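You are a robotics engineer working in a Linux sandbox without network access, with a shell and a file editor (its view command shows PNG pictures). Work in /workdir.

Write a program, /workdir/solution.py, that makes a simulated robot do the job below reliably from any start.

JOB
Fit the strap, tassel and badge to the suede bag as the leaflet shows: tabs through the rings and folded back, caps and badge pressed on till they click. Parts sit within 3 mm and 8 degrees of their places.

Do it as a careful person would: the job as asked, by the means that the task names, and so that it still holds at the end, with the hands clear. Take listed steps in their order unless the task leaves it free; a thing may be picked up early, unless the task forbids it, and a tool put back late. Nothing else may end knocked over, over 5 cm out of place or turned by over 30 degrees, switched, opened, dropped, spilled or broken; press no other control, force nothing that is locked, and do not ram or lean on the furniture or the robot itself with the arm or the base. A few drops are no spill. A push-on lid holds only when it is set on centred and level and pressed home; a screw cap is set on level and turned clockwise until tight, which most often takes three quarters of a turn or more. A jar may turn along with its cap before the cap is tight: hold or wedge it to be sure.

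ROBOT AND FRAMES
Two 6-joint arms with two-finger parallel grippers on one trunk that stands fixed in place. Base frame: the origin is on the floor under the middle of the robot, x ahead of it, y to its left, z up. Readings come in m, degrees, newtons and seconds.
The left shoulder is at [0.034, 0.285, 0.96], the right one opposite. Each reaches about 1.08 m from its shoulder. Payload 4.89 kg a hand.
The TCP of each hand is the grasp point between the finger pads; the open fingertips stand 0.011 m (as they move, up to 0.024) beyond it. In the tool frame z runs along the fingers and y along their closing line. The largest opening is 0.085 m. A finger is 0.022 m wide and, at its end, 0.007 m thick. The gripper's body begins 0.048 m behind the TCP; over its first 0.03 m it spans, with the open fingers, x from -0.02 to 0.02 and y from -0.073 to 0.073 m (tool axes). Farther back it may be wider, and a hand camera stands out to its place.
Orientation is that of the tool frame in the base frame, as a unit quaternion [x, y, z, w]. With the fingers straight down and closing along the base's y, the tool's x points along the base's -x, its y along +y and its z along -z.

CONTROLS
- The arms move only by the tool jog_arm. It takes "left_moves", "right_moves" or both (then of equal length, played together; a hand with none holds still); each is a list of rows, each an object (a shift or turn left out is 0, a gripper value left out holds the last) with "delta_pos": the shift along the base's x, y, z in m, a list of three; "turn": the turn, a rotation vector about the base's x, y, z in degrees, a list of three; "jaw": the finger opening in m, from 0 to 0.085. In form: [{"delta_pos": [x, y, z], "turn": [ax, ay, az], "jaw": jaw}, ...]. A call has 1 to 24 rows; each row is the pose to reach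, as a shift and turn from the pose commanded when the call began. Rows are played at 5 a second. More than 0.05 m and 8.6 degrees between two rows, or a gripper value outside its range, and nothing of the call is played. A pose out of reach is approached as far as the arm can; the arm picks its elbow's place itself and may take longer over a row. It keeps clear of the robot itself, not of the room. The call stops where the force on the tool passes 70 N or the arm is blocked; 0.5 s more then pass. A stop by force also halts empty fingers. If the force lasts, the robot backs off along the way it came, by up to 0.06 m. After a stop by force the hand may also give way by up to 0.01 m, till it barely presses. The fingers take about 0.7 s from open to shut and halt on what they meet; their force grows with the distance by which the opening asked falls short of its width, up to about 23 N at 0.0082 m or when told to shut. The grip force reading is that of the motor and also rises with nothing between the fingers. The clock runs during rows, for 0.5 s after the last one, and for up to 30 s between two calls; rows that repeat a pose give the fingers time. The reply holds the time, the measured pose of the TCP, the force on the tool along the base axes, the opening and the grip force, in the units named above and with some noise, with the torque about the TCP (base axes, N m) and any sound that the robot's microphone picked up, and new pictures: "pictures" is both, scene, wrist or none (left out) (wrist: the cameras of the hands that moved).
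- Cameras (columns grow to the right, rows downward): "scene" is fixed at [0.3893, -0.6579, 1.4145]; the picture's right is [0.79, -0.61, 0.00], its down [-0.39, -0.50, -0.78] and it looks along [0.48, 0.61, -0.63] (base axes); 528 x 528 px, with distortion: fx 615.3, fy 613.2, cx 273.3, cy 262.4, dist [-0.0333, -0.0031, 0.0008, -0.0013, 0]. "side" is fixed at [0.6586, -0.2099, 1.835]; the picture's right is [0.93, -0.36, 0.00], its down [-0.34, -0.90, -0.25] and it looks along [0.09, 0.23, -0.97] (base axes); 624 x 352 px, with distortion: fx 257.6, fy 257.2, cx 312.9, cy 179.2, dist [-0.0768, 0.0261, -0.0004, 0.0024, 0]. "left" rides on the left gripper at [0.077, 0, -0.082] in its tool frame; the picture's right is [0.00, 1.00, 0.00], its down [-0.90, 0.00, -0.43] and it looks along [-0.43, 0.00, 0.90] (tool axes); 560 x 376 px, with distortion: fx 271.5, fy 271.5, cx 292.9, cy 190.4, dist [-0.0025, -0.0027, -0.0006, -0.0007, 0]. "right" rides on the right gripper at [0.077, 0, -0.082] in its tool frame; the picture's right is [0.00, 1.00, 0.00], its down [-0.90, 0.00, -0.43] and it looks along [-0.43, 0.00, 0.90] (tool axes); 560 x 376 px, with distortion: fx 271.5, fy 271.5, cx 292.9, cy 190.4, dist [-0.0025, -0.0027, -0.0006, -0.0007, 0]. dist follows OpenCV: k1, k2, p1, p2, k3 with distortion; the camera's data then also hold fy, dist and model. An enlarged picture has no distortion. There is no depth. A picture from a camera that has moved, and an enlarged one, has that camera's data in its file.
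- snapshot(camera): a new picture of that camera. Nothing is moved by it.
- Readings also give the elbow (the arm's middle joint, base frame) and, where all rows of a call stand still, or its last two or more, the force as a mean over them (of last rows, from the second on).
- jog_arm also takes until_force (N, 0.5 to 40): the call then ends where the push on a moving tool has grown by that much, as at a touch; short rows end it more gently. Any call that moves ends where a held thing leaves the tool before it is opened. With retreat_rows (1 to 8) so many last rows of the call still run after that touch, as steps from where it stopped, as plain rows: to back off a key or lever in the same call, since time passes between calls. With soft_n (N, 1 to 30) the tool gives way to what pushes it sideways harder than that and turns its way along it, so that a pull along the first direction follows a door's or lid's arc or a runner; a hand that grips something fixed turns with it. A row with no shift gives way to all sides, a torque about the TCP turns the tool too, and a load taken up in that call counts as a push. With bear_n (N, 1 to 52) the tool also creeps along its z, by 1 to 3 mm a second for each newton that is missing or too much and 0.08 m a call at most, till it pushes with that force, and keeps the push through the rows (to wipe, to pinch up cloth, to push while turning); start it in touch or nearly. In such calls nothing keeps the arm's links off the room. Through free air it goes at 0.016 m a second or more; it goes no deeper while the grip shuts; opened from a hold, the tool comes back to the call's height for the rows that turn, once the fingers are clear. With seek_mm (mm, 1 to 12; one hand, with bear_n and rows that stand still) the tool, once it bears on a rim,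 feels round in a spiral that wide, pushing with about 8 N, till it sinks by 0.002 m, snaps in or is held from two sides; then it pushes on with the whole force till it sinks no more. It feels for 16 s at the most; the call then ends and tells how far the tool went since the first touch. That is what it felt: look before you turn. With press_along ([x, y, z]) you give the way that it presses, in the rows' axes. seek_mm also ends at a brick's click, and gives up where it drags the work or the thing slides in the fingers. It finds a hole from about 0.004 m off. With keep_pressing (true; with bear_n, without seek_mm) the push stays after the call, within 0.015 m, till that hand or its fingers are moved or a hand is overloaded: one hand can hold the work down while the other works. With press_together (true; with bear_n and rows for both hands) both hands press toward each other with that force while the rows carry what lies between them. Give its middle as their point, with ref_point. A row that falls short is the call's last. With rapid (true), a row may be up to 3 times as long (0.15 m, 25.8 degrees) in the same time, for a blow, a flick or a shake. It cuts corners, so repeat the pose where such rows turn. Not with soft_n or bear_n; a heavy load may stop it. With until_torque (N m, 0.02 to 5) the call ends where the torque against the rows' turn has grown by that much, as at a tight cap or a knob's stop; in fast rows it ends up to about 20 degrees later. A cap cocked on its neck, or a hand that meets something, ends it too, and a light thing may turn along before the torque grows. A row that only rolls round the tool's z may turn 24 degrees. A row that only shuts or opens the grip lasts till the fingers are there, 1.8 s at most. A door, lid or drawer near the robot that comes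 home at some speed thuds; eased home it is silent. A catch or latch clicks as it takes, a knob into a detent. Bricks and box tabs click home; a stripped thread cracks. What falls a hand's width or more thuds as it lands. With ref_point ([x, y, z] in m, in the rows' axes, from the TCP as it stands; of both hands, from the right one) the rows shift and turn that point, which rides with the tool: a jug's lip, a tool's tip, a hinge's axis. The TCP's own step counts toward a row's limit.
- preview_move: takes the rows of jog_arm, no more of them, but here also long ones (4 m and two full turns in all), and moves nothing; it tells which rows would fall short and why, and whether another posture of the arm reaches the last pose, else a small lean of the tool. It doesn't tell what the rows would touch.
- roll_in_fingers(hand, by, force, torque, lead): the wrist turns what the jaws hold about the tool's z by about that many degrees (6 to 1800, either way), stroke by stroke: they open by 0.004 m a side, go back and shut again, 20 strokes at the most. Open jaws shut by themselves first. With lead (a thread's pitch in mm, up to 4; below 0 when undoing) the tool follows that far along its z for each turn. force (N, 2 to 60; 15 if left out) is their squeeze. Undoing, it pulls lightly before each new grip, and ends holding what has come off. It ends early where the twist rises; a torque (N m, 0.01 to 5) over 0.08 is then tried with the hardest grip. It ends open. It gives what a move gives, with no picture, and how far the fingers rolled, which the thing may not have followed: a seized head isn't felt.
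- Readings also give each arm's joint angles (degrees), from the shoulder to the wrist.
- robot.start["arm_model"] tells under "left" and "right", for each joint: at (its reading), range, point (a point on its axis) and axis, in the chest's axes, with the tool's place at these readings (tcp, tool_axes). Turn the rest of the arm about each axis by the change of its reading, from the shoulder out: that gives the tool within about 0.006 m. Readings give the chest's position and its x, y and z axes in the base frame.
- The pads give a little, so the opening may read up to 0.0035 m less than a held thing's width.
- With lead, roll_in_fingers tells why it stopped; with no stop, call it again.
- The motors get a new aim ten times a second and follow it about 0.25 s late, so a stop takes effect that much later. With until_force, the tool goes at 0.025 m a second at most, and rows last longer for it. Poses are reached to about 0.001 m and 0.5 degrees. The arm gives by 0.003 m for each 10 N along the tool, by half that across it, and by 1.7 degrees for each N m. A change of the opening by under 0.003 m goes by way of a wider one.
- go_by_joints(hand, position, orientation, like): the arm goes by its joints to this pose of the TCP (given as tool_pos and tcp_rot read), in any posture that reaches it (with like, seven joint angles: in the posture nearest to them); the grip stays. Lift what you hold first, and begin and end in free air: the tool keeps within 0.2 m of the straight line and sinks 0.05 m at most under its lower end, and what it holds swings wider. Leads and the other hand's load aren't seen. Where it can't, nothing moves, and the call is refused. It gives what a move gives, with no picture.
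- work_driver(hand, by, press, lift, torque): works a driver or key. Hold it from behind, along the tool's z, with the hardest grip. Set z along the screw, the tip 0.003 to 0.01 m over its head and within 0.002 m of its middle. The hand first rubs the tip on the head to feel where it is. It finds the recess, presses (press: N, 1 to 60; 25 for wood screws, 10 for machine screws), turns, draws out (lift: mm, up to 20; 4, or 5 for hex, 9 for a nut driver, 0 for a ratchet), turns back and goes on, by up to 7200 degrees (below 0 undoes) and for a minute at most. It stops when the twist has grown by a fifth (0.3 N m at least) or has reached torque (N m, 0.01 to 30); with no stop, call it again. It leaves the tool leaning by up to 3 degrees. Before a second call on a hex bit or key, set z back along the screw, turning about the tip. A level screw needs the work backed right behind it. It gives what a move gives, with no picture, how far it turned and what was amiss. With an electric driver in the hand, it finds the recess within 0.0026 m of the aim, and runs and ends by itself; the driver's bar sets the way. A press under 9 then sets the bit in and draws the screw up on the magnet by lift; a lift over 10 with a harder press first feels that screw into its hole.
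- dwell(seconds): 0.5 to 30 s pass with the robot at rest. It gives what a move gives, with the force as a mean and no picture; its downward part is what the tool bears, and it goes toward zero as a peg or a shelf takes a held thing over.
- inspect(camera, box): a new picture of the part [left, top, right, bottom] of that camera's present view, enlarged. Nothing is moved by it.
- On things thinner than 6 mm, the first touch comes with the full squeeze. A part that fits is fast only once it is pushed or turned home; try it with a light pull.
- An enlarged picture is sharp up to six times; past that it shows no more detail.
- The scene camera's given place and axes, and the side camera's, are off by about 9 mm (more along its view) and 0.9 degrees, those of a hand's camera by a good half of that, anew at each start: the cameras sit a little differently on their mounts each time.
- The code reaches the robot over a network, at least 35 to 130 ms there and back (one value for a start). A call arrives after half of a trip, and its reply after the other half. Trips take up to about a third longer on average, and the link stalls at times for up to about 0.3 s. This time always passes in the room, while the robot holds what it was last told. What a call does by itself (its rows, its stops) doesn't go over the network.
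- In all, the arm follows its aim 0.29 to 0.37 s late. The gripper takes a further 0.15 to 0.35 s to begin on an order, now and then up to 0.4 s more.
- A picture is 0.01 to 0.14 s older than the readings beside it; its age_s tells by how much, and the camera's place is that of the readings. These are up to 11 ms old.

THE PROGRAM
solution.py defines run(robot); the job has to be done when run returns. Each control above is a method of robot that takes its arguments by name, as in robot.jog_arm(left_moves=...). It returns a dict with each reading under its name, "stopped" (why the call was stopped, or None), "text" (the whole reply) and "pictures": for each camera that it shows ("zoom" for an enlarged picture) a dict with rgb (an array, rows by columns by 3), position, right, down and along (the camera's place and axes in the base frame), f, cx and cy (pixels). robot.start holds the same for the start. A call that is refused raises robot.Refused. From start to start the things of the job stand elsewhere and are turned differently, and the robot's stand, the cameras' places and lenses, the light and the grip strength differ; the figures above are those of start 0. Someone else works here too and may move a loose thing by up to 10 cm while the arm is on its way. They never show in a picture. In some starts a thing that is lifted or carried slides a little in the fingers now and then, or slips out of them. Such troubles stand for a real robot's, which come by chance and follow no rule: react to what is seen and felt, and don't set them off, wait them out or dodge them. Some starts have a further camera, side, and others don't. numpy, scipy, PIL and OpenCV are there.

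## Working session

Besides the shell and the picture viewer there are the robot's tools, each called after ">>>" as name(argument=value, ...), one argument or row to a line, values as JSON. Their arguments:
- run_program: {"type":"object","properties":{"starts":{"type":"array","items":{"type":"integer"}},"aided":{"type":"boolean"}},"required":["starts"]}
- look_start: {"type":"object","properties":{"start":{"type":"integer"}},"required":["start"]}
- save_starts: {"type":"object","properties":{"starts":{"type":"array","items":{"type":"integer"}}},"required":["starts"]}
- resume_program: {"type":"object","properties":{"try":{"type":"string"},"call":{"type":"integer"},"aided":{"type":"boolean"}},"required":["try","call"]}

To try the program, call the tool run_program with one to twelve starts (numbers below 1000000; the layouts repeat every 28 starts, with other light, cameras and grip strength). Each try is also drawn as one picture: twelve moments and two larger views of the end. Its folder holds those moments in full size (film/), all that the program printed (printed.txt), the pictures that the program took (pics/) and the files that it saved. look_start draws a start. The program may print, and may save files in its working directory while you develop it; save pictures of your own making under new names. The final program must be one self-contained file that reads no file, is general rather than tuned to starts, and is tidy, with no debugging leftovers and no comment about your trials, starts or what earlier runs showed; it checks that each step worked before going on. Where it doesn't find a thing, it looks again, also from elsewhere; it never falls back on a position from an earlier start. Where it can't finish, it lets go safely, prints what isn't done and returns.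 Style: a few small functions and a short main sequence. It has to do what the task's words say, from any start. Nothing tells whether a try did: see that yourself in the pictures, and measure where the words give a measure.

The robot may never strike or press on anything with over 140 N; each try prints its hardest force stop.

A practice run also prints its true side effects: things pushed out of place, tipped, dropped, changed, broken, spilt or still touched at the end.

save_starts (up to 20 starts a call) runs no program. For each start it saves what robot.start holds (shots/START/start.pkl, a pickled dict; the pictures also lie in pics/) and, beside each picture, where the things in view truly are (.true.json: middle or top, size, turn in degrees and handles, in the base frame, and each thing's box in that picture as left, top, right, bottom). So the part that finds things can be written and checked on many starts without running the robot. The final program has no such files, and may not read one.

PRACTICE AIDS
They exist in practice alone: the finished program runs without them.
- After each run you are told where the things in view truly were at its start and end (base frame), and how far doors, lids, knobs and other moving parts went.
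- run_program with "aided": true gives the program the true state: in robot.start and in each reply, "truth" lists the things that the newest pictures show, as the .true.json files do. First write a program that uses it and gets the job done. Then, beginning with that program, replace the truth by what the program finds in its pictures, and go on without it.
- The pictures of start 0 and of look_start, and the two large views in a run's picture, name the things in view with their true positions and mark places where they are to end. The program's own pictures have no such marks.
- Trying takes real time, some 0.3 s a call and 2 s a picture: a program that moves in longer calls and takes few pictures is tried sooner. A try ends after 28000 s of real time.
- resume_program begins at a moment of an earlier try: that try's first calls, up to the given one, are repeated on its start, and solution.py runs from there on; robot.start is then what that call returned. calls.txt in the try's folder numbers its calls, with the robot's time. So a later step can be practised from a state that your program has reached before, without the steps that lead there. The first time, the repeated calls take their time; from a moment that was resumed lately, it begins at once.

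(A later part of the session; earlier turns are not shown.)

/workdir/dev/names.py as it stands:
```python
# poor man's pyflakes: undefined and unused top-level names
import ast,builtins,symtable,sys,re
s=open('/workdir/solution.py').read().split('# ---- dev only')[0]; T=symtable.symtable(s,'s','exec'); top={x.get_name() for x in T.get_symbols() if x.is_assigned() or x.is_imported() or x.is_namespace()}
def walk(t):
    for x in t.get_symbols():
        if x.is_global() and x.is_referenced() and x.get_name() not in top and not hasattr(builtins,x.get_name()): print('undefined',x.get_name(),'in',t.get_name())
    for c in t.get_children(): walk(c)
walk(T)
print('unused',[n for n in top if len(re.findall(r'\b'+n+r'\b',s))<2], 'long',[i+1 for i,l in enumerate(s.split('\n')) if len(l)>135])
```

View /workdir/v/a.png

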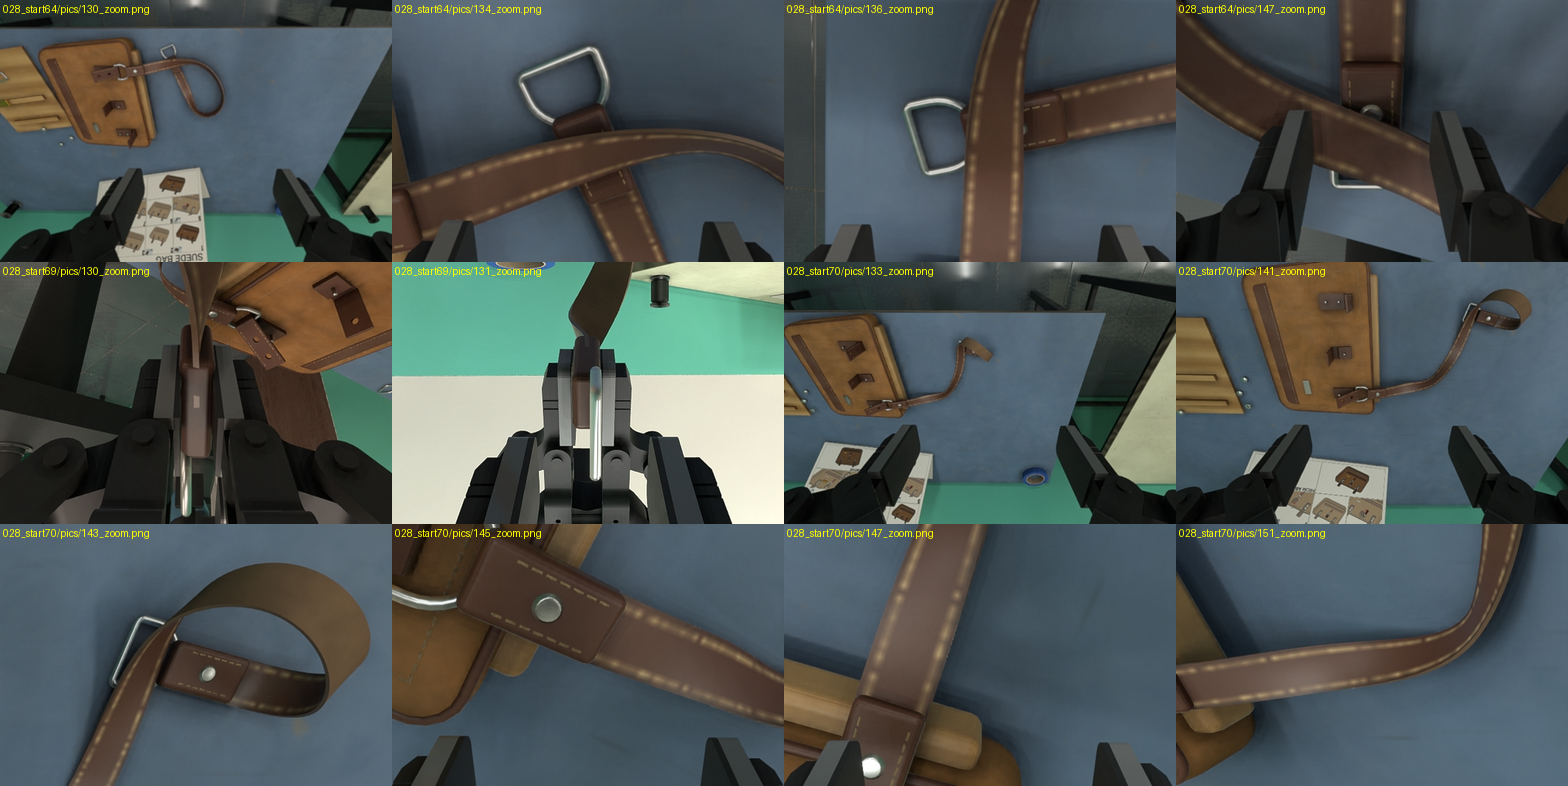

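```bash
cd /workdir && cp -r src bak/src7 && wc -l src/*.py && cat build.sh && cd dev && python names.py; cat ../src/i_steps.py
```

```text
  283 src/a_motion.py
   69 src/b_shapes.py
  164 src/c_things.py
  195 src/d_vision.py
  175 src/e_bench.py
  264 src/f_finding.py
  100 src/f_strap.py
  202 src/g_handling.py
   83 src/g_rolling.py
  118 src/h_layout.py
  332 src/i_steps.py
 1985 total
#!/bin/sh
cd /workdir; cat src/*.py "$@" > solution.py; python -c "import ast;ast.parse(open('solution.py').read())"; python -m pyflakes solution.py 2>/dev/null | head
unused [] long [442, 1273, 1488, 1550]


# ---------------------------------------------------------------- the steps of the leaflet

def hand_for(bench, seat):
    """The hand that can stand upright over a seat."""
    return bench.body.left if min(gap(seat.pose, tab.root) for tab in STRAP_TABS) < 0.05 else bench.body.right


def over_seat(bench, hand, place, along=0.0, above=0.0):
    """The tool's pose that holds the part so far along and above its place on the bag."""
    return bench.bag @ place @ shift(0, along, above) @ hand.load.grip


def fingertips(bench, place, along=0.0, above=0.0):
    """The tool's pose with the tips of its nearly shut fingers so far along and above a place on the bag."""
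    return bench.bag @ place @ shift(0, along, above + tip_length(0.009)) @ pointing(90)


def look_down(bench, seat):
    hand = hand_for(bench, seat)
    travel(bench, hand, fingertips(bench, seat.pose, 0.02, 0.05), 0.05)
    view = hand.look(carry(bench.bag @ seat.pose, (0, -0.026, 0)), 0.16)
    track_bag(bench, view)
    return view


def press_tab(bench, seat, flat):
    """Pushes a tab back with the fingertips, half over or flat over its studs. Their height tells whether it lies flat."""
    hand, tab = hand_for(bench, seat), seat.tab
    radius = np.mean([gap(at_height(tab.root, 0), stud) for stud in tab.studs])
    way = [(0.036, tab.length + 0.01), (0.036, radius + 0.004), (0, radius)]
    way += [(-0.7 * radius, 0.6 * radius), (-radius, 0.008), (-radius, -0.003)] if flat else [(0.011 - radius, radius)]
    over, beside, *stroke = (fingertips(bench, tab.root, *point) for point in way)
    hand.move(*[over] * 4, beside, step=0.02, jaw=0.009)
    hand.move(*stroke, step=0.004, until_force=9)
    bench.folds[tab] = 45 if not flat else 90 if gap(hand.pose, fingertips(bench, tab.root, -radius)) < 0.0035 else 70
    hand.move(raised(stroke[-1], 0.038))


def seat_error(bench, seat):
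    """Looks at a hung part, after leaning over a tab that would hide it. Returns its pose in the frame of its seat."""
    view = look_down(bench, seat)
    capped = any(gap(cap.pose, stud) < 0.02 for cap in bench.filled for stud in seat.tab.studs)
    if not capped and measure_fold(bench, view, seat.tab) < 25:
        press_tab(bench, seat, flat=False)
        view = look_down(bench, seat)
    bar = inverse(seat.pose) @ seat.tab.root
    folded = bench.folds[seat.tab] > 75
    swings = turn(*grid([-2, -10], 0, np.linspace(-1, 1, 13) * (24 if folded else 60)).T)
    seeds = at_height(every(bench.bag @ seat.pose @ bar, swings, inverse(bar)), BAG_TOP + seat.pose[2, 3])
    score, pose = refit(seat.part, [view], seeds, FLAT, 0.0045)
    error = inverse(bench.bag @ seat.pose) @ pose
    if score < 0.6 * LEAST_LIKENESS or gap(error @ bar, bar) > 0.02:
        if not folded:
            bench.filled.discard(seat)
        raise Setback(f"the {seat.part.name} is not on its tab")
    return error


def misfit(error):
    """How much of the allowed 3 mm and 8 degrees an error takes up."""
    return max(np.hypot(*error[:2, 3]) / 0.003, abs(wrapped(heading(error))) / 8)


def thread(bench, seat, hand, place):
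    """Lowers a ring over its tab, and bends the tab half over so that the ring stays at its root."""
    tab = seat.tab
    if seat.part is RING:
        trailing = shift(0, 0.4, 0.12) if bench.filled else place @ shift(0, 0.18, 0.16)
        travel(bench, hand, hand.drawn_in(over_seat(bench, hand, trailing)), headroom=STRAP_HEADROOM)
    travel(bench, hand, over_seat(bench, hand, place, 0.015, tab.length + 0.02), headroom=0.012)
    view = hand.look(carry(bench.bag @ tab.root, (0, 0.02, 0.03)), 0.2)
    track_bag(bench, view)
    bench.folds[tab] = 0
    lean = np.radians(measure_fold(bench, view, tab))
    check_grip(hand, view)
    back, top = tab.length * np.sin(lean) + 0.004, tab.length * np.cos(lean)
    low = min(0.5 * tab.length, top - 0.008)
    hand.ease(over_seat(bench, hand, place, -back, top + 0.01), 0.001, until_force=5)
    way = [(-back, top + 0.002), (-low * np.tan(lean) - 0.004, low), (-low - 0.011, low), (-low, low),
           (-0.004, 0.009 if seat.part is RING else 0.004)]
    goals = [over_seat(bench, hand, place, *point) for point in way]
    expect_arrival(hand, hand.move(*goals, step=0.005, until_force=6), goals[-1])
    hand.ease(over_seat(bench, hand, place, above=0.001), 0.0007, until_force=4)
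    release(hand)
    bench.folds[tab], bench.lead = 45, (hand, (bench.bag @ place)[:3, 3])
    seat_error(bench, seat)
    bench.filled.add(seat)
    bench.lead = None


def take_hung(bench, seat, error):
    """Takes hold of a part that hangs on its tab, and returns the hand."""
    hand, pose = hand_for(bench, seat), bench.bag @ seat.pose @ error
    ways = ways_to_hold(bench, hand, seat.part, pose, seat)
    if not ways:
        raise Setback(f"the fingers cannot get at the {seat.part.name}")
    take(bench, hand, pose, ways[0][1])
    return hand


def unhang(bench, seat, error):
    """Takes a ring to lift it off its tab, which it will draw upright."""
    take_hung(bench, seat, error)
    bench.filled.remove(seat)
    bench.folds[seat.tab] = 0


def shake_out(bench, hand):
    """Lifts the whole strap by the ring in hand, and lets its far end down on bare table."""
    spot = bench.free_spot(hand, carry(bench.bag, (0, 0.36, 0)))
    along = pointing(bearing(spot - hand.base), [35, 10])[:, :3, 2]
    top, low = hand.drawn_in(hand.rolled(spot + np.outer([0.6, 0.3], UP), along, hand.roll(hand.pose)))
    travel(bench, hand, top, headroom=STRAP_HEADROOM)
    expect_arrival(hand, hand.move(low, step=0.02), low)
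    bench.shakes += 1
    bench.duds.clear()


def spread_strap(bench, seat):
    """Takes the strap, as it was followed from a seat, by its middle and lays it out in an even bow."""
    hand, way = bench.body.left, -np.sign(seat.pose[0, 3])
    for offset, side in itertools.product((0, -2, 2, -4, 4), (0, 180)):
        link = bench.lay.links[len(bench.lay.links) // 2 + offset]
        start = shift(*link[:2, 3], max(link[2, 3] - 0.012, TABLE + 0.0015)) @ pointing(bearing(link[:, 1]) + side)
        goal = at_height(bench.bag @ STRAP_MIDDLE @ shift(way * offset * LINK), TABLE + 0.004) @ pointing(90 - 90 * way + side)
        start, goal = tools = raised(np.array([start, goal]), tip_length(0))
        if (link[2, 3] > TABLE - 0.01 and hand.reaches(tools).all() and np.ptp(hand.roll(tools)) < 180
                and clearance(bench.obstacles(0.004), tools, hand_hull(0.045)).min() > 0):
            travel(bench, hand, raised(start, 0.03), 0.045, 0.07)
            hand.ease(start, 0.002, until_force=3)
            hand.set_jaw(0)
            hand.move(*raised(tools, 0.02), goal, step=0.01, until_force=4)
            release(hand, 0.03, 0.06)
            return


def tidy_strap(bench):
    """Looks at the hung strap. If it is twisted, a ring is hung anew; if it lies askew, it is spread out."""
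    for seat in 2 * RING_SEATS[::-1]:
        error = seat_error(bench, seat)
        read_strap(bench, bench.body.left, bench.bag @ seat.pose @ error, [seat])
        if is_tangled(bench):
            unhang(bench, seat, error)
            let_go(bench)
            raise Astray("the hung strap is too tangled to follow")
        if abs(winding_after(bench.lay)) > 180:
            unhang(bench, seat, error)
            roll_over(bench, seat)
            thread(bench, seat, bench.body.left, seat.pose)
        elif bench.lay:
            if gap(bench.lay.links[len(bench.lay.links) // 2], bench.bag @ STRAP_MIDDLE) < 0.02:
                return
            spread_strap(bench, seat)


def hang_strap(bench):
    """Hangs both rings. A strap that is tangled, or whose second ring is not to be had, is shaken out by its first."""
    hand = bench.body.left
    try:
        while empty := [seat for seat in RING_SEATS if seat not in bench.filled]:
            seat = fetch_ring(bench, empty)
            thread(bench, seat, hand, seat.pose)
            if len(empty) == 1:
                tidy_strap(bench)
    except Astray:
        for seat in bench.filled.intersection(RING_SEATS):
            unhang(bench, seat, seat_error(bench, seat))
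            shake_out(bench, hand)
            thread(bench, seat, hand, seat.pose)
        raise


def hang(bench, seat):
    if seat.part is RING:
        hang_strap(bench)
    elif seat not in bench.filled:
        thread(bench, seat, *fetch(bench, seat))


def nudge(bench, seat, error, allowance=(0, 0, 0)):
    """Takes hold of a hung part and slides it to its seat, or beyond it by an x, y and yaw."""
    hand = take_hung(bench, seat, error)
    goal = bench.bag @ seat.pose @ shift(*allowance[:2]) @ turn(z=allowance[2] - heading(error)) @ shift(*-error[:2, 3]) @ error
    hand.ease(goal @ hand.load.grip, 0.0005, until_force=5)
    release(hand)
    bench.folds[seat.tab] = min(bench.folds[seat.tab], 85)


def fold(bench, seat):
    """Sees to it that a tab lies folded flat over its ring; a ring that is in the way is drawn into the fold."""
    hang(bench, seat)
    for number in range(7):
        if bench.folds[seat.tab] == 90:
            return
        error = seat_error(bench, seat)
        if misfit(error) > 1.3 and number % 3 < 2:
            nudge(bench, seat, error)
        else:
            press_tab(bench, seat, flat=True)
    raise Setback("the tab does not lie flat")


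def align(bench, *seats):
    """Nudges hung parts until all lie well in their places, allowing for how far each has sprung back."""
    settled, nudges, allowances = 0, 0, {}
    for seat in itertools.cycle(seats):
        error = seat_error(bench, seat)
        settled = settled + 1 if misfit(error) < min(0.55 + 0.04 * nudges, 0.85) else 0
        if settled == len(seats):
            return
        if not settled:
            if nudges == 9:
                raise Setback(f"the {seat.part.name} will not stay in its place")
            sprung, most = np.array([*error[:2, 3], wrapped(heading(error))]), np.array([0.004, 0.003, 10])
            allowances[seat] = np.clip(allowances[seat] - 0.7 * sprung, -most, most) if seat in allowances else np.zeros(3)
            nudge(bench, seat, error, allowances[seat])
            nudges += 1


def aim(bench, hand, seat, place):
    """Brings a part just over its fitting, by a picture that shows both."""
    stand_off = shift(-0.032 if seat.part is BADGE else 0, 0, -0.018)
    hover = hand.drawn_in(over_seat(bench, hand, place, above=0.002) @ stand_off)
    travel(bench, hand, hover)
    hand.ease(hover, 0.002)
    track_bag(bench, hand.look())
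    view, foot = hand.look((hand.held + bench.bag @ place)[:3, 3] / 2, 0.005 + 2 * size_of(seat.part)), at_height(seat.pose, 0)
    check_grip(hand, view)
    view.blank_out(carry(hand.held, 1.05 * seat.part.hull))
    score, pose = search(seat.fitting, [view], scattered(bench.bag @ foot, 0.0045, 0.0015), (0.01, 0.01, 0, 0, 0, 0), 0.001, 0.00015)
    if score < 0.7 * LEAST_LIKENESS:
        raise Setback(f"the place of the {seat.part.name} is not to be seen")
    bench.bag = pose @ inverse(foot)
    hand.ease(over_seat(bench, hand, place, above=0.007), 0.0004, until_force=4)


def push_home(bench, seat):
    """Presses with the fingertips on a part that sits loosely on its fitting."""
    view, meant = look_down(bench, seat), bench.bag @ raised(seat.pose, 0.001)
    score, pose = refit(seat.part, [view.hand.look(meant[:3, 3], 0.035 + size_of(seat.part))], meant, FLAT)
    if score > 0.6 * LEAST_LIKENESS and gap(pose, meant) < 0.002:
        over, home = (fingertips(bench, seat.pose, above=above) for above in (0.016, -0.004))
        view.hand.set_jaw(0.002)
        view.hand.ease(over, 0.001)
        view.hand.move(home, step=0.002, until_force=25)
        view.hand.move(over)


def press_on(bench, seat):
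    """Sets a cap or the badge on its fitting and presses till it clicks."""
    hand, place = fetch(bench, seat)
    aim(bench, hand, seat, place)
    home, clicks = over_seat(bench, hand, place), bench.body.clicks
    hand.move(raised(home, 0.006), home, step=0.001, until_force=4)
    if (hand.pose - home)[2, 3] > 0.0018 and bench.body.clicks == clicks:
        bench.body.play({hand: [hand.pose] * 6}, bear_n=12, seek_mm=3, press_along=[0, 0, -1])
    if bench.body.clicks == clicks:
        hand.move(raised(hand.pose, -0.008), step=0.001, until_force=15)
    release(hand, 0.01)
    bench.lead = hand, (bench.bag @ place)[:3, 3]
    if bench.body.clicks == clicks:
        push_home(bench, seat)
    if bench.body.clicks == clicks:
        raise Setback(f"the {seat.part.name} did not click")
    bench.filled.add(seat)
    bench.lead = None


# ---------------------------------------------------------------- the whole job

def let_go(bench):
    """Puts down what the hands hold and takes them clear."""
    for hand in sorted(bench.body.hands, key=lambda hand: hand.load is not None):
        if hand.load and hand.width > hand.load.width - 0.004:
            lay_aside(bench, hand)
        elif gap(hand.pose, hand.rest) > 0.03:
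            release(hand)
    park(bench, bench.body.hands)


def start_afresh(bench):
    """Frees the hands and looks round. A bag that has been shifted is laid out again, while it can still be led."""
    let_go(bench)
    if bench.laid_out and bench.folds[MIDDLE_TAB] < 25:
        lay_out_bag(bench)
    else:
        survey(bench)


def attempt(bench, name, step, *arguments):
    """Takes a step, and again after a fresh look round if it does not work out."""
    for number in range(7):
        try:
            if number:
                start_afresh(bench)
            step(bench, *arguments)
            return True
        except Setback as setback:
            print(f"{name}: {setback}")
    return False


def steps(bench):
    """The name, function and arguments of each step."""
    return [("find the bag", survey),
            *((f"gauge the {hand.side} camera", calibrate, hand) for hand in bench.body.hands),
            ("lay out the bag", lay_out_bag),
            ("hang the strap", hang_strap),
            *((f"fold the {seat.tab.name}", fold, seat) for seat in RING_SEATS),
            ("align the strap rings", align, *RING_SEATS),
            *((f"check the {seat.tab.name}", fold, seat) for seat in RING_SEATS),
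            *((f"press on {seat.name}", press_on, seat) for seat in CAP_SEATS[:4]),
            ("hang the tassel", hang, TASSEL_SEAT),
            ("fold the middle tab", fold, TASSEL_SEAT),
            ("align the tassel", align, TASSEL_SEAT),
            ("check the middle tab", fold, TASSEL_SEAT),
            ("press on the cap of the middle tab", press_on, CAP_SEATS[4]),
            ("press on the badge", press_on, BADGE_SEAT),
            ("check the tassel's place", align, TASSEL_SEAT),
            ("check the strap rings' places", align, *RING_SEATS)]


def run(robot):
    bench, not_done, stuck = Bench(robot), [], False
    for name, step, *arguments in steps(bench):
        if stuck or not attempt(bench, name, step, *arguments):
            not_done.append(name)
            stuck = stuck or step is not align
    attempt(bench, "take the hands clear", let_go)
    print("Not done: " + "; ".join(not_done) if not_done else "Strap, tassel and badge are fitted.")
```

```bash
cd /workdir && cat src/a_motion.py src/b_shapes.py src/c_things.py
```

```text
"""Fits the strap, the tassel and the badge to the suede bag, in the order of the leaflet."""
import itertools
from collections import namedtuple

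import cv2
import numpy as np
from scipy import ndimage
from scipy.optimize import least_squares
from scipy.spatial.transform import Rotation


class Setback(Exception):
    """A step did not work out."""


class Astray(Setback):
    """A part is not to be seen or not to be had."""


# ---------------------------------------------------------------- frames

UP = np.array([0.0, 0.0, 1.0])


def shift(x=0.0, y=0.0, z=0.0):
    offset = np.stack(np.broadcast_arrays(x, y, z), -1)
    pose = np.tile(np.eye(4), (*offset.shape[:-1], 1, 1))
    pose[..., :3, 3] = offset
    return pose


def turn(x=0.0, y=0.0, z=0.0):
    """The pose of a rotation vector, in degrees."""
    vector = np.radians(np.stack(np.broadcast_arrays(x, y, z), -1))
    pose = np.tile(np.eye(4), (vector.size // 3, 1, 1))
    pose[:, :3, :3] = Rotation.from_rotvec(vector.reshape(-1, 3)).as_matrix()
    return pose.reshape(*vector.shape[:-1], 4, 4)


def inverse(pose):
    return np.linalg.inv(pose)


def every(*choices):
    """All products of one pose out of each choice."""
    poses = np.eye(4)[None]
    for choice in choices:
        poses = (poses[:, None] @ np.reshape(choice, (-1, 4, 4))).reshape(-1, 4, 4)
    return poses


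def carry(pose, points):
    """Points given in the frame of a pose, or of each of many poses."""
    origin = pose[:3, 3] if pose.ndim == 2 else pose[:, None, :3, 3]
    return np.asarray(points, float) @ np.swapaxes(pose[..., :3, :3], -1, -2) + origin


def turn_between(start, goal):
    """The rotation vector from one pose to another, in degrees about the base's axes."""
    return Rotation.from_matrix(goal[..., :3, :3] @ start[:3, :3].T).as_rotvec(degrees=True)


def gap(one, other):
    return np.linalg.norm((one - other)[..., :3, 3], axis=-1)


def angle(one, other):
    return np.linalg.norm(turn_between(one, other), axis=-1)


def bearing(vector):
    return np.degrees(np.arctan2(vector[..., 1], vector[..., 0]))


def heading(pose):
    return bearing(pose[..., 1]) - 90


def tilt(pose):
    return np.degrees(np.arccos(np.clip(pose[..., 2, 2], -1, 1)))


def wrapped(degrees):
    return (degrees + 180) % 360 - 180


def unit(vector):
    return vector / (np.linalg.norm(vector, axis=-1, keepdims=True) + 1e-12)


def raised(pose, by):
    return shift(z=by) @ pose


def at_height(pose, z):
    return raised(pose, z - pose[..., 2, 3])


def pointing(yaw, lean=0.0):
    """Fingers down, the camera behind them as seen along yaw, the tips swung ahead by lean."""
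    return turn(z=yaw) @ turn(y=180 - np.asarray(lean))


def grid(xs, ys, zs):
    return np.array(list(itertools.product(*map(np.atleast_1d, (xs, ys, zs)))), float)


# ---------------------------------------------------------------- the robot

ARM_BASE = np.array([0.06, 0.42, 0.96])
ARM_SPAN, WRIST_OFFSET, WRIST_LINK, HAND_LENGTH = 0.811, 0.134, 0.1, 0.242
ROLL_LIMIT, WIDEST = 172, 0.085
ROW_SHIFT, ROW_TURN, MOST_ROWS = 0.046, 8.2, 24
MOUNT = shift(0.077, 0, -0.082) @ turn(y=-25.47) @ turn(z=90)


def tip_length(width):
    """How far the fingertips stand beyond the TCP at an opening."""
    return np.interp(width, [0, 0.02, 0.045, 0.065, WIDEST], [0.0242, 0.024, 0.0217, 0.0175, 0.011])


def finger_sections(width, margin=0.0):
    """Rings of points round each finger, from its tip to the palm, in the tool's frame."""
    tip, inner = tip_length(width), width / 2
    sections = [(tip + margin, 0.011, inner, inner + 0.007), (tip - 0.003, 0.011, inner, inner + 0.0075),
                (tip - 0.014, 0.011, inner, inner + 0.013), (tip - 0.039, 0.011, inner, inner + 0.02),
                (tip - 0.043, 0.018, inner, inner + 0.028), (-0.05, 0.02, 0.012, max(inner + 0.031, 0.066))]
    finger = np.array([grid(np.linspace(-1, 1, 4) * (half + margin), [near - margin, far + margin], z)
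                       for z, half, near, far in sections])
    return finger, finger * (1, -1, 1)


def hand_hull(*widths):
    """Points on the outside of a hand and its camera, with the fingers at each of the openings."""
    fingers = [finger for width in widths for finger in finger_sections(width)]
    halfway = [(finger[1:-1] + finger[2:]) / 2 for finger in fingers]
    body = carry(turn(z=np.arange(0, 360, 30)), [(0.045, 0, -0.08), (0.055, 0, -0.15), (0.07, 0, -0.25)])
    camera = carry(MOUNT, grid([-0.021, 0, 0.021], [-0.021, 0, 0.021], [0.003, -0.023]))
    plug = grid(-0.062, [-0.02, 0, 0.02], [-0.077, -0.125])
    return np.vstack([points.reshape(-1, 3) for points in (*fingers, *halfway, body, camera, plug)])


def camera_pose(picture):
    pose = shift(*picture["position"])
    pose[:3, :3] = Rotation.from_matrix(np.transpose([picture[key] for key in ("right", "down", "along")])).as_matrix()
    return pose


class Body:
    """The robot's controls and its two hands."""

    def __init__(self, robot):
        self.robot = robot
        self.left, self.right = Hand(self, "left", 1), Hand(self, "right", -1)
        self.hands = (self.left, self.right)
        self.clicks = 0

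    def call(self, name, **arguments):
        try:
            reply = getattr(self.robot, name)(**arguments)
        except self.robot.Refused as refusal:
            raise Setback(f"{name} was refused: {refusal}") from refusal
        for hand in self.hands:
            if hand.side + "_tool_pos" in reply:
                hand.read(reply)
        self.clicks += any(sound in reply["text"].partition("heard:")[2] for sound in ("click", "snap"))
        return reply

    def play(self, routes, jaw=None, **options):
        """Plays a list of poses for each hand, together; returns the last reply."""
        count = max(map(len, routes.values()))
        origin = {hand: hand.pose for hand in routes}
        for first in range(0, count, MOST_ROWS):
            moves = {}
            for hand, poses in routes.items():
                part = [poses[min(i, len(poses) - 1)] for i in range(first, min(count, first + MOST_ROWS))]
                moves[hand.side + "_moves"] = [
                    {"delta_pos": (pose - origin[hand])[:3, 3].tolist(),
                     "turn": turn_between(origin[hand], pose).tolist(),
                     **({} if jaw is None else {"jaw": float(jaw)})} for pose in part]
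                origin[hand] = part[-1]
            reply = self.call("jog_arm", **moves, **options)
            if reply["stopped"]:
                break
        return reply


class Hand:
    """One arm with its gripper and its camera."""

    def __init__(self, body, side, sign):
        self.body, self.side, self.sign = body, side, sign
        self.base = ARM_BASE * (1, sign, 1)
        self.rest = shift(0.6, 0.36 * sign, 1.17) @ pointing(0, 10)
        self.read(body.robot.start)
        self.lens = body.robot.start["pictures"][side]
        self.offset = shift(*(self.pose - camera_pose(self.lens) @ inverse(MOUNT))[:3, 3])
        self.mount, self.cast = MOUNT, np.zeros(2)
        self.load = None

    def read(self, reply):
        self.pose = shift(*reply[self.side + "_tool_pos"])
        self.pose[:3, :3] = Rotation.from_quat(reply[self.side + "_tcp_rot"]).as_matrix()
        self.width = reply[self.side + "_width"]

    @property
    def held(self):
        """The pose of the part in the fingers."""
        return self.pose @ inverse(self.load.grip)

    def wrist(self, position, along):
        """The forearm's end as seen from the arm's base, the elbow's axis and the way of the wrist's link."""
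        middle = position - HAND_LENGTH * along - self.base
        x, y = middle[..., 0], middle[..., 1]
        swing = np.arctan2(y, x) + self.sign * np.arcsin(np.minimum(1.0, WRIST_OFFSET / np.hypot(x, y)))
        across = np.stack([-np.sin(swing), np.cos(swing), 0 * swing], -1)
        link = unit(np.cross(along, across))
        return middle - WRIST_LINK * link + self.sign * WRIST_OFFSET * across, across, link

    def roll(self, pose):
        link = self.wrist(pose[..., :3, 3], pose[..., :3, 2])[2]
        return np.degrees(np.arctan2(np.sum(link * pose[..., :3, 1], -1), -np.sum(link * pose[..., :3, 0], -1)))

    def rolled(self, position, along, roll):
        """The tool's pose at a position, with the fingers along a direction and the wrist so rolled."""
        link = self.wrist(position, along)[2]
        pose = shift(*position.T)
        pose[..., :3, :3] = np.stack([-link, np.cross(link, along), along], -1)
        return pose @ turn(z=roll)

    def spare_reach(self, pose):
        return ARM_SPAN - np.linalg.norm(self.wrist(pose[..., :3, 3], pose[..., :3, 2])[0], axis=-1)

    def drawn_in(self, pose):
        """A pose shifted toward the arm until it is within reach."""
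        inward = unit((self.base - pose[..., :3, 3]) * (1, 1, 0)).T
        return shift(*(1.3 * np.maximum(0.005 - self.spare_reach(pose), 0) * inward)) @ pose

    def reaches(self, pose, spare=0.006):
        """Whether the arm can take a pose with its forearm well above the table."""
        forearm_end, across, _ = self.wrist(pose[..., :3, 3], pose[..., :3, 2])
        return ((self.spare_reach(pose) > spare) & (np.abs(self.roll(pose)) < ROLL_LIMIT)
                & (np.abs(np.sum(across * pose[..., :3, 2], -1)) < 0.85) & (forearm_end[..., 2] > -0.13))

    def between(self, start, goal, count):
        """Poses on the straight way, with the wrist rolling the way round that its joint allows."""
        position, along = (np.linspace(start[:3, i], goal[:3, i], count + 1) for i in (3, 2))
        return self.rolled(position, unit(along), np.linspace(self.roll(start), self.roll(goal), count + 1))

    def route(self, *poses, step=ROW_SHIFT):
        """Poses a row apart along the way through the given ones."""
        rows = []
        for start, goal in zip([self.pose, *poses], poses):
            coarse = self.between(start, goal, 5)
            sweep = 5 * max(angle(*pair) for pair in zip(coarse, coarse[1:]))
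            rows.extend(self.between(start, goal, int(max(gap(start, goal) / step, sweep / ROW_TURN)) + 1)[1:])
        return rows

    def move(self, *poses, step=ROW_SHIFT, **options):
        return self.body.play({self: self.route(*poses, step=step)}, **options)

    def ease(self, goal, within, **options):
        """Moves slowly to a pose nearby, and makes up for what the arm misses it by."""
        for _ in range(4):
            if self.move(goal, goal, step=0.006, **options)["stopped"] or gap(self.pose, goal) < within:
                break

    def set_jaw(self, jaw):
        return self.body.call("jog_arm", **{self.side + "_moves": [{"jaw": float(jaw)}]})

    def look(self, point=None, span=0.0):
        """The camera's whole view, or an enlarged one that spans a length round a point."""
        size = np.array(self.lens["rgb"].shape[1::-1])
        middle = half = size / 2
        if point is not None:
            local = carry(inverse(self.pose @ self.mount), point)
            scale = self.lens["f"] / max(local[2], 0.01)
            half = half * np.clip(scale * span / size[1], 1 / 6, 1)
            middle = np.clip(scale * local[:2] + (self.lens["cx"], self.lens["cy"]), half, size - half)
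        box = [round(value) for value in (*(middle - half), *(middle + half))]
        view = View(self, self.body.call("inspect", camera=self.side, box=box)["pictures"]["zoom"])
        self.pose = view.tool
        return view


# ---------------------------------------------------------------- outlines

# An outline is a table of samples: place (3), direction (3), outward direction (3), the radius of
# the rounding, and the least and most that the outward direction may face the eye for it to show.

def line(start, end, outward=(0, 0, 0), radius=0.0, facing=(-1, 1), pitch=0.003):
    start, end = np.array(start, float), np.array(end, float)
    count = max(1, round(np.linalg.norm(end - start) / pitch + 0.01))
    places = start + np.outer((np.arange(count) + 0.5) / count, end - start)
    rest = [*unit(end - start), *unit(np.array(outward, float)), radius, *facing]
    return np.hstack([places, np.tile(rest, (count, 1))])


def wire(points, radius, pitch=0.003):
    """Both flanks of a round wire."""
    return np.vstack([line(*ends[::way], radius=radius, pitch=pitch)
                      for ends in zip(points, points[1:]) for way in (1, -1)])


def block(low, high, rounding=0.0, pitch=0.003):
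    """A box: a sharp one shows every edge in sight, a rounded one only its silhouette."""
    middle, half = np.add(low, high) / 2, np.abs(np.subtract(high, low)) / 2 - rounding
    edges = []
    for axis, first, second in itertools.product(range(3), (-1, 1), (-1, 1)):
        along, outward = np.roll([1, 0, 0], axis), np.roll([0, first, second], axis)
        edges.append(line(middle + half * (outward - along), middle + half * (outward + along), outward,
                          rounding, (-0.71, 0.71 if rounding else 1), pitch))
    return np.vstack(edges)


def hoop(radius, z, slope=90.0, facing=(0.2, 1), count=24):
    """A circle about the z axis, on a surface whose normal rises by slope."""
    around = (np.arange(count) + 0.5) * 2 * np.pi / count
    spoke = np.column_stack([np.cos(around), np.sin(around), np.zeros(count)])
    outward = np.cos(np.radians(slope)) * spoke + np.sin(np.radians(slope)) * UP
    return np.hstack([radius * spoke + z * UP, np.cross(UP, spoke), outward, np.tile([0, *facing], (count, 1))])


def placed(pose, outline):
    turned = [outline[:, i:i + 3] @ pose[:3, :3].T for i in (3, 6)]
    return np.hstack([carry(pose, outline[:, :3]), *turned, outline[:, 9:]])


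def has(points, face=(0, 0, 0), wanted=1):
    """Points that should show a colour; given a face, only to an eye in front of it."""
    return np.hstack([points[:, :3], np.tile([*face, 0.4 * np.linalg.norm(face), wanted], (len(points), 1))])


def lacks(points, face=(0, 0, 0)):
    return has(points, face, wanted=0)


class Shape:
    """The look of a thing: its outline, and groups of points that have or lack a colour."""

    def __init__(self, *outlines, probes):
        self.outline = table = np.vstack(outlines).astype(np.float32)
        self.place, self.along, self.outward = table[:, 0:3], table[:, 3:6], table[:, 6:9]
        self.radius, self.least, self.most = table[:, 9:].T
        self.probes = [(colour, np.vstack(points)) for colour, *points in probes]

    def rim(self, eyes):
        """For each eye, in the shape's frame: the points of the outline and which of them show."""
        normal = unit(np.cross(self.along, self.place - eyes[:, None].astype(np.float32)))
        facing = -np.sum(np.cross(normal, self.along) * self.outward, -1)
        normal *= np.where(np.sum(normal * self.outward, -1) < 0, -1, 1)[..., None]
        return self.place + self.radius[:, None] * normal, (facing >= self.least) & (facing <= self.most)


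# ---------------------------------------------------------------- the things of the job

TABLE = 0.74
BOARD_TOP, RAIL_TOP, BAG_TOP = TABLE + 0.009, TABLE + 0.018, TABLE + 0.056
STUD_TOP = 0.0135


class Tab:
    """A tab of the bag. In the frame of its root it folds toward -y, and its part lies toward +y."""

    def __init__(self, name, root, length, studs):
        self.name, self.root, self.length = name, root, length
        self.studs = [at_height(root @ shift(y=-distance), 0) for distance in studs]
        base = block((-0.0123, -0.0125, -0.0067), (0.0123, 0.0005 - length, -0.0015))
        stud = np.vstack([hoop(0.0016, STUD_TOP - 0.0012, 45, (-0.7, 1), 12), wire([(0, 0, 0.009), (0, 0, 0.012)], 0.00165, 0.001)])
        self.base = np.vstack([placed(root, base), *(placed(pose, stud) for pose in self.studs)])
        blade = block((-0.0122, -0.00135, 0), (0.0122, 0.00135, length))
        holes = [placed(shift(z=distance + 0.0003) @ turn(x=side), hoop(0.0032, 0.00135, facing=(0.4, 1), count=12))
                 for distance in studs for side in (90, -90)]
        self.shape = Shape(blade[blade[:, 2] > 0.001], *holes,
                           probes=[("suede", lacks(grid([-0.008, 0.008], 0, np.linspace(0.3, 0.9, 5) * length)))])

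    def blade(self, fold):
        return self.root @ turn(x=fold)


# A hold: a frame whose y is the closing line, the width across it, and the points where the pads should bear.
Hold = namedtuple("Hold", "frame width contact")
# A kind of loose part: its look, points that enclose it, the colour it is spotted by and where that is on it,
# its poses on level ground, its holds, and the turns that leave it as it was.
Part = namedtuple("Part", "name shape hull colour heart rests holds twins")


class Seat:
    """The place of a part on the bag: it hangs on a tab, or is pressed onto a fitting."""

    def __init__(self, name, part, pose, tab=None, fitting=None):
        self.name, self.part, self.pose, self.tab, self.fitting = name, part, pose, tab, fitting


def d_ring(bar, upto):
    arc = [(0.01685 * np.cos(a), bar + 0.0112 + 0.0167 * np.sin(a), 0) for a in np.radians(np.arange(0, upto + 1, 10))]
    side = np.array([(0.01685, bar + 0.002, 0), *arc])
    return np.vstack([wire(points, 0.0016) for points in (side, side * (-1, 1, 1), [(-0.015, bar, 0), (0.015, bar, 0)])])


def bag_shape():
    piping = [[(-0.105, y, -0.004), (0.105, y, -0.004)] for y in (0.1032, -0.1093)]
    piping += [[(side * 0.1397, -0.07, -0.004), (side * 0.152, 0.08, -0.004)] for side in (1, -1)]
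    band = [line((-0.105, y, 0.0006), (0.105, y, 0.0006), pitch=0.004) for y in (-0.0647, -0.0901)]
    band += [line((side * 0.1199, -0.066, 0.0006), (side * 0.1177, -0.08, 0.0006)) for side in (1, -1)]
    plate = placed(PLATE, block(*PLATE_CORNERS))
    return Shape(*(wire(ends, 0.00155, 0.007) for ends in piping), *band, plate, *(tab.base for tab in TABS),
                 probes=[("suede", has(grid([-0.125, -0.05, -0.03, 0.03, 0.05, 0.125], np.linspace(-0.05, 0.085, 5), 0))),
                         ("leather", has(grid(np.linspace(-0.1, 0.1, 9), -0.078, 0)),
                          *(has(carry(tab.root, grid([-0.009, 0.009], [-0.02, -0.033], -0.001))) for tab in TABS))])


def cap_shape():
    profile = [(0.007, 0, 0.002), (0.0055, 0, 0.0034), (0.003, 0, 0.0046), (0, 0, 0.005)]
    ribs = np.vstack([line(low, high, np.cross((0, 1, 0), np.subtract(high, low)), facing=(-0.1, 0.1), pitch=0.0015)
                      for low, high in zip(profile, profile[1:])])
    return Shape(hoop(0.00697, -0.005, -45, (-0.71, 1), 36), hoop(0.007, 0.002, 22, (-0.38, 1), 36),
                 hoop(0.0022, -0.005, -90, count=20), wire([(0, 0, -0.0045), (0, 0, 0.0015)], 0.007, 0.0012),
                 *(placed(turn(z=around), ribs) for around in range(0, 360, 30)),
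                 probes=[("chrome", has(grid([-0.003, 0, 0.003], [-0.003, 0, 0.003], 0))), ("chrome", lacks(hoop(0.012, 0)))])


def lettering(z):
    """The straight strokes of the word on the badge."""
    stems = [((x + side, -0.0015, z), (x + side, 0.002, z)) for x in (-0.0074, -0.0036, -0.0016, 0.00375, 0.0094)
             for side in (-0.00045, 0.00045)]
    bars = [((x, y + side, z), (x + 0.003, y + side, z)) for x in (-0.001, 0.01) for y in (-0.0023, 0, 0.0023)
            for side in (-0.0004, 0.0004)]
    return np.vstack([line(*ends, UP, facing=(0.3, 1), pitch=0.0018) for ends in stems + bars])


def patch(length, low, high):
    return grid(np.linspace(-length / 2, length / 2, 5), 0, np.linspace(low, high, 6))


FAR_TAB = Tab("right-hand tab", shift(0.09, 0.075, 0.007), 0.056, (0.021, 0.043))
NEAR_TAB = Tab("left-hand tab", shift(-0.09, 0.075, 0.007), 0.056, (0.021, 0.043))
MIDDLE_TAB = Tab("middle tab", shift(0, 0.029, 0.007) @ turn(z=180), 0.0367, (0.024,))
STRAP_TABS, TABS = (FAR_TAB, NEAR_TAB), (FAR_TAB, NEAR_TAB, MIDDLE_TAB)
PLATE, PLATE_CORNERS = shift(0.0749, -0.0369, 0), ((-0.0161, -0.0061, 0.0003), (0.0161, 0.0061, 0.0035))
PLATE_SHAPE = Shape(block(*PLATE_CORNERS, pitch=0.001), probes=[("suede", lacks(grid([-0.013, 0, 0.013], [-0.004, 0.004], 0.0035)))])
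STUD_SHAPE = Shape(hoop(0.00325, 0.00835, count=30), hoop(0.0018, 0.0127, count=20), wire([(0, 0, 0.0065), (0, 0, 0.012)], 0.0018, 0.0006),
                   *(line((x, -0.011, 0.00835), (x, 0.011, 0.00835), pitch=0.002) for x in (-0.0122, 0.0122)),
                   probes=[("leather", has(hoop(0.005, 0.00835)))])
BAG = bag_shape()
BAG_CORNERS = np.array([(side * x, y, 0) for side in (1, -1) for x, y in
                        ((0.11, -0.111), (0.139, -0.092), (0.156, 0.092), (0.135, 0.12))])

RAILS = [((-0.075, y - 0.007, 0), (0.075, y + 0.007, RAIL_TOP - BOARD_TOP)) for y in (0.011, 0.0812)]
BOARD = Shape(block((-0.1, -0.1197, -0.009), (0.1, 0.1197, 0), 0.0005, 0.008), *(block(*rail, pitch=0.008) for rail in RAILS),
              probes=[("wood", has(grid(np.linspace(-0.085, 0.085, 5), np.linspace(-0.105, 0.105, 6), 0))),
                      ("wood", lacks(grid([-0.115, 0.115], [-0.08, 0, 0.08], -0.009)),
                       lacks(grid([-0.07, 0, 0.07], [-0.135, 0.135], -0.009)))])

RIVET, WIRE_HEIGHT = (0, 0.0128, 0), -0.0025
RING = Part(
    "strap ring",
    Shape(placed(shift(z=WIRE_HEIGHT), d_ring(-0.032, 40)), block((-0.0118, -0.0092, -0.0047), (0.0118, 0.033, 0.005), 0.002),
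          placed(shift(*RIVET), hoop(0.0036, 0.0071, facing=(-0.05, 1), count=16)),
          probes=[("leather", has(grid([-0.009, 0.009], [-0.006, 0.003, 0.022, 0.03], 0))),
                  ("leather", lacks(grid([-0.008, 0, 0.008], [-0.016, -0.026], 0))),
                  ("leather", lacks(hoop(0.0015, 0.0066)[::3, :3] + RIVET, UP), has(hoop(0.0015, -0.005)[::3, :3] + RIVET, -UP))]),
    hull=np.vstack([grid([-0.0184, 0.0184], [-0.033, -0.02], 0), grid([-0.012, 0.012], [-0.008, 0.033], [-0.005, 0.005])]),
    colour="leather", heart=shift(y=0.012),
    rests=shift(z=[0.005, 0.005, 0.016, 0.016, *[0.013] * 4]) @ turn(y=[0, 180, 90, -90, 45, -45, 135, -135]),
    holds=[Hold(shift(y=0.015) @ turn(z=90), 0.024, patch(0.016, -0.003, 0.004)),
           Hold(shift(y=0.02) @ turn(y=90) @ turn(z=90), 0.011, patch(0.016, -0.005, 0.005)),
           *(Hold(shift(y=0.015) @ turn(y=roll) @ turn(z=90), 0.0225, patch(0.016, -0.006, 0.006)) for roll in (42, -42))],
    twins=shift())

# The strap is a chain of links. At ease it forms a bow: so much bends, twists and curves each link, from the left-hand ring on.
LINK, STRAP_END, STRAP_MIDDLE = 0.015, shift(y=0.025), shift(0, 0.318, -0.044)
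STRAP_AT_EASE = np.transpose([np.interp(np.arange(34), [0, 4, 7, 10, 23, 26, 29, 33], degrees) for degrees in
                              ([0, 0, 6, 9, 9, 6, 0, 0], [5, 9, 9, 0, 0, -9, -9, -5], [0, 0, -2, -3, -3, -2, 0, 0])])
STRAP_LINK = Shape(*(line((x, -LINK, 0), (x, 0, 0), pitch=LINK / 2) for x in (-0.012, 0.012)),
                   probes=[("strap", has(grid([-0.008, 0.008], [-0.008, 0], 0))),
                           ("grain", has(grid([-0.004, 0.004], -0.004, 0), UP)),
                           ("lining", has(grid([-0.004, 0.004], -0.004, 0), -UP))])

TASSEL = Part(
    "tassel",
    Shape(d_ring(-0.042, 70), *(wire([(0, start, 0), (0, end, 0)], radius) for start, end, radius in
                                ((-0.015, -0.005, 0.00485), (0.002, 0.011, 0.0079), (0.013, 0.04, 0.0084))),
          placed(turn(x=-90), np.vstack([hoop(0.0079, 0.011, 0), hoop(0.0084, 0.0431, 0)])),
          probes=[("red", has(grid([-0.003, 0.003], [-0.01, 0.018, 0.025, 0.032, 0.039], 0))),
                  ("red", lacks(grid([-0.003, 0.003], [-0.03, 0.006], 0)))]),
    hull=np.vstack([grid([-0.0184, 0.0184], [-0.043, -0.03], 0), grid([-0.007, 0.007], [0, 0.043], [-0.007, 0.007])]),
    colour="red", heart=shift(y=0.027),
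    rests=shift(z=[0.007, 0.012, 0.012]) @ turn(y=[0, 35, -35]),
    holds=[Hold(shift(y=0.014) @ turn(y=roll) @ turn(z=90), 0.0155, patch(0.016, -0.003, 0.003)) for roll in (0, 20, -20)],
    twins=shift())

BADGE = Part(
    "badge",
    Shape(block((-0.0189, -0.009, -0.0035), (0.0189, 0.009, 0.0038), 0.0012), lettering(0.0038),
          probes=[("brass", has(grid(np.linspace(-0.015, 0.015, 5), [-0.005, 0.005], 0.002)))]),
    hull=grid([-0.019, 0.019], [-0.009, 0.009], [-0.0035, 0.0035]),
    colour="brass", heart=shift(),
    rests=shift(z=[0.0035, 0.0035, 0.009, 0.009]) @ turn(x=[0, 180, 90, -90]),
    holds=[Hold(shift(), 0.018, patch(0.016, -0.002, 0.003)), Hold(turn(z=90), 0.038, patch(0.008, -0.002, 0.002))],
    twins=shift())

CAP = Part(
    "cap", cap_shape(),
    hull=np.vstack([hoop(radius, z, count=12)[:, :3] for radius, z in ((0.007, -0.005), (0.007, 0.002), (0.002, 0.005))]),
    colour="chrome", heart=shift(),
    rests=shift(z=[0.005, 0.005, 0.007]) @ turn(y=[0, 180, 86]),
    holds=[*(Hold(shift(z=-0.001) @ turn(z=around), 0.0136, patch(0.003, -0.003, 0.003)) for around in range(0, 180, 15)),
           Hold(turn(x=90), 0.01, patch(0.003, -0.002, 0.002))],
    twins=turn(z=np.arange(0, 360, 10)))

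RING_SEATS = [Seat(f"strap ring on the {tab.name}", RING, tab.root @ shift(0, 0.0262, -0.002), tab) for tab in STRAP_TABS]
TASSEL_SEAT = Seat("tassel", TASSEL, MIDDLE_TAB.root @ shift(0, 0.036, 0), MIDDLE_TAB)
CAP_SEATS = [Seat(f"cap {number} of the {tab.name}", CAP, raised(stud, 0.014), fitting=STUD_SHAPE)
             for tab in TABS for number, stud in enumerate(tab.studs, 1)]
BADGE_SEAT = Seat("badge", BADGE, raised(PLATE, 0.0043), fitting=PLATE_SHAPE)
```

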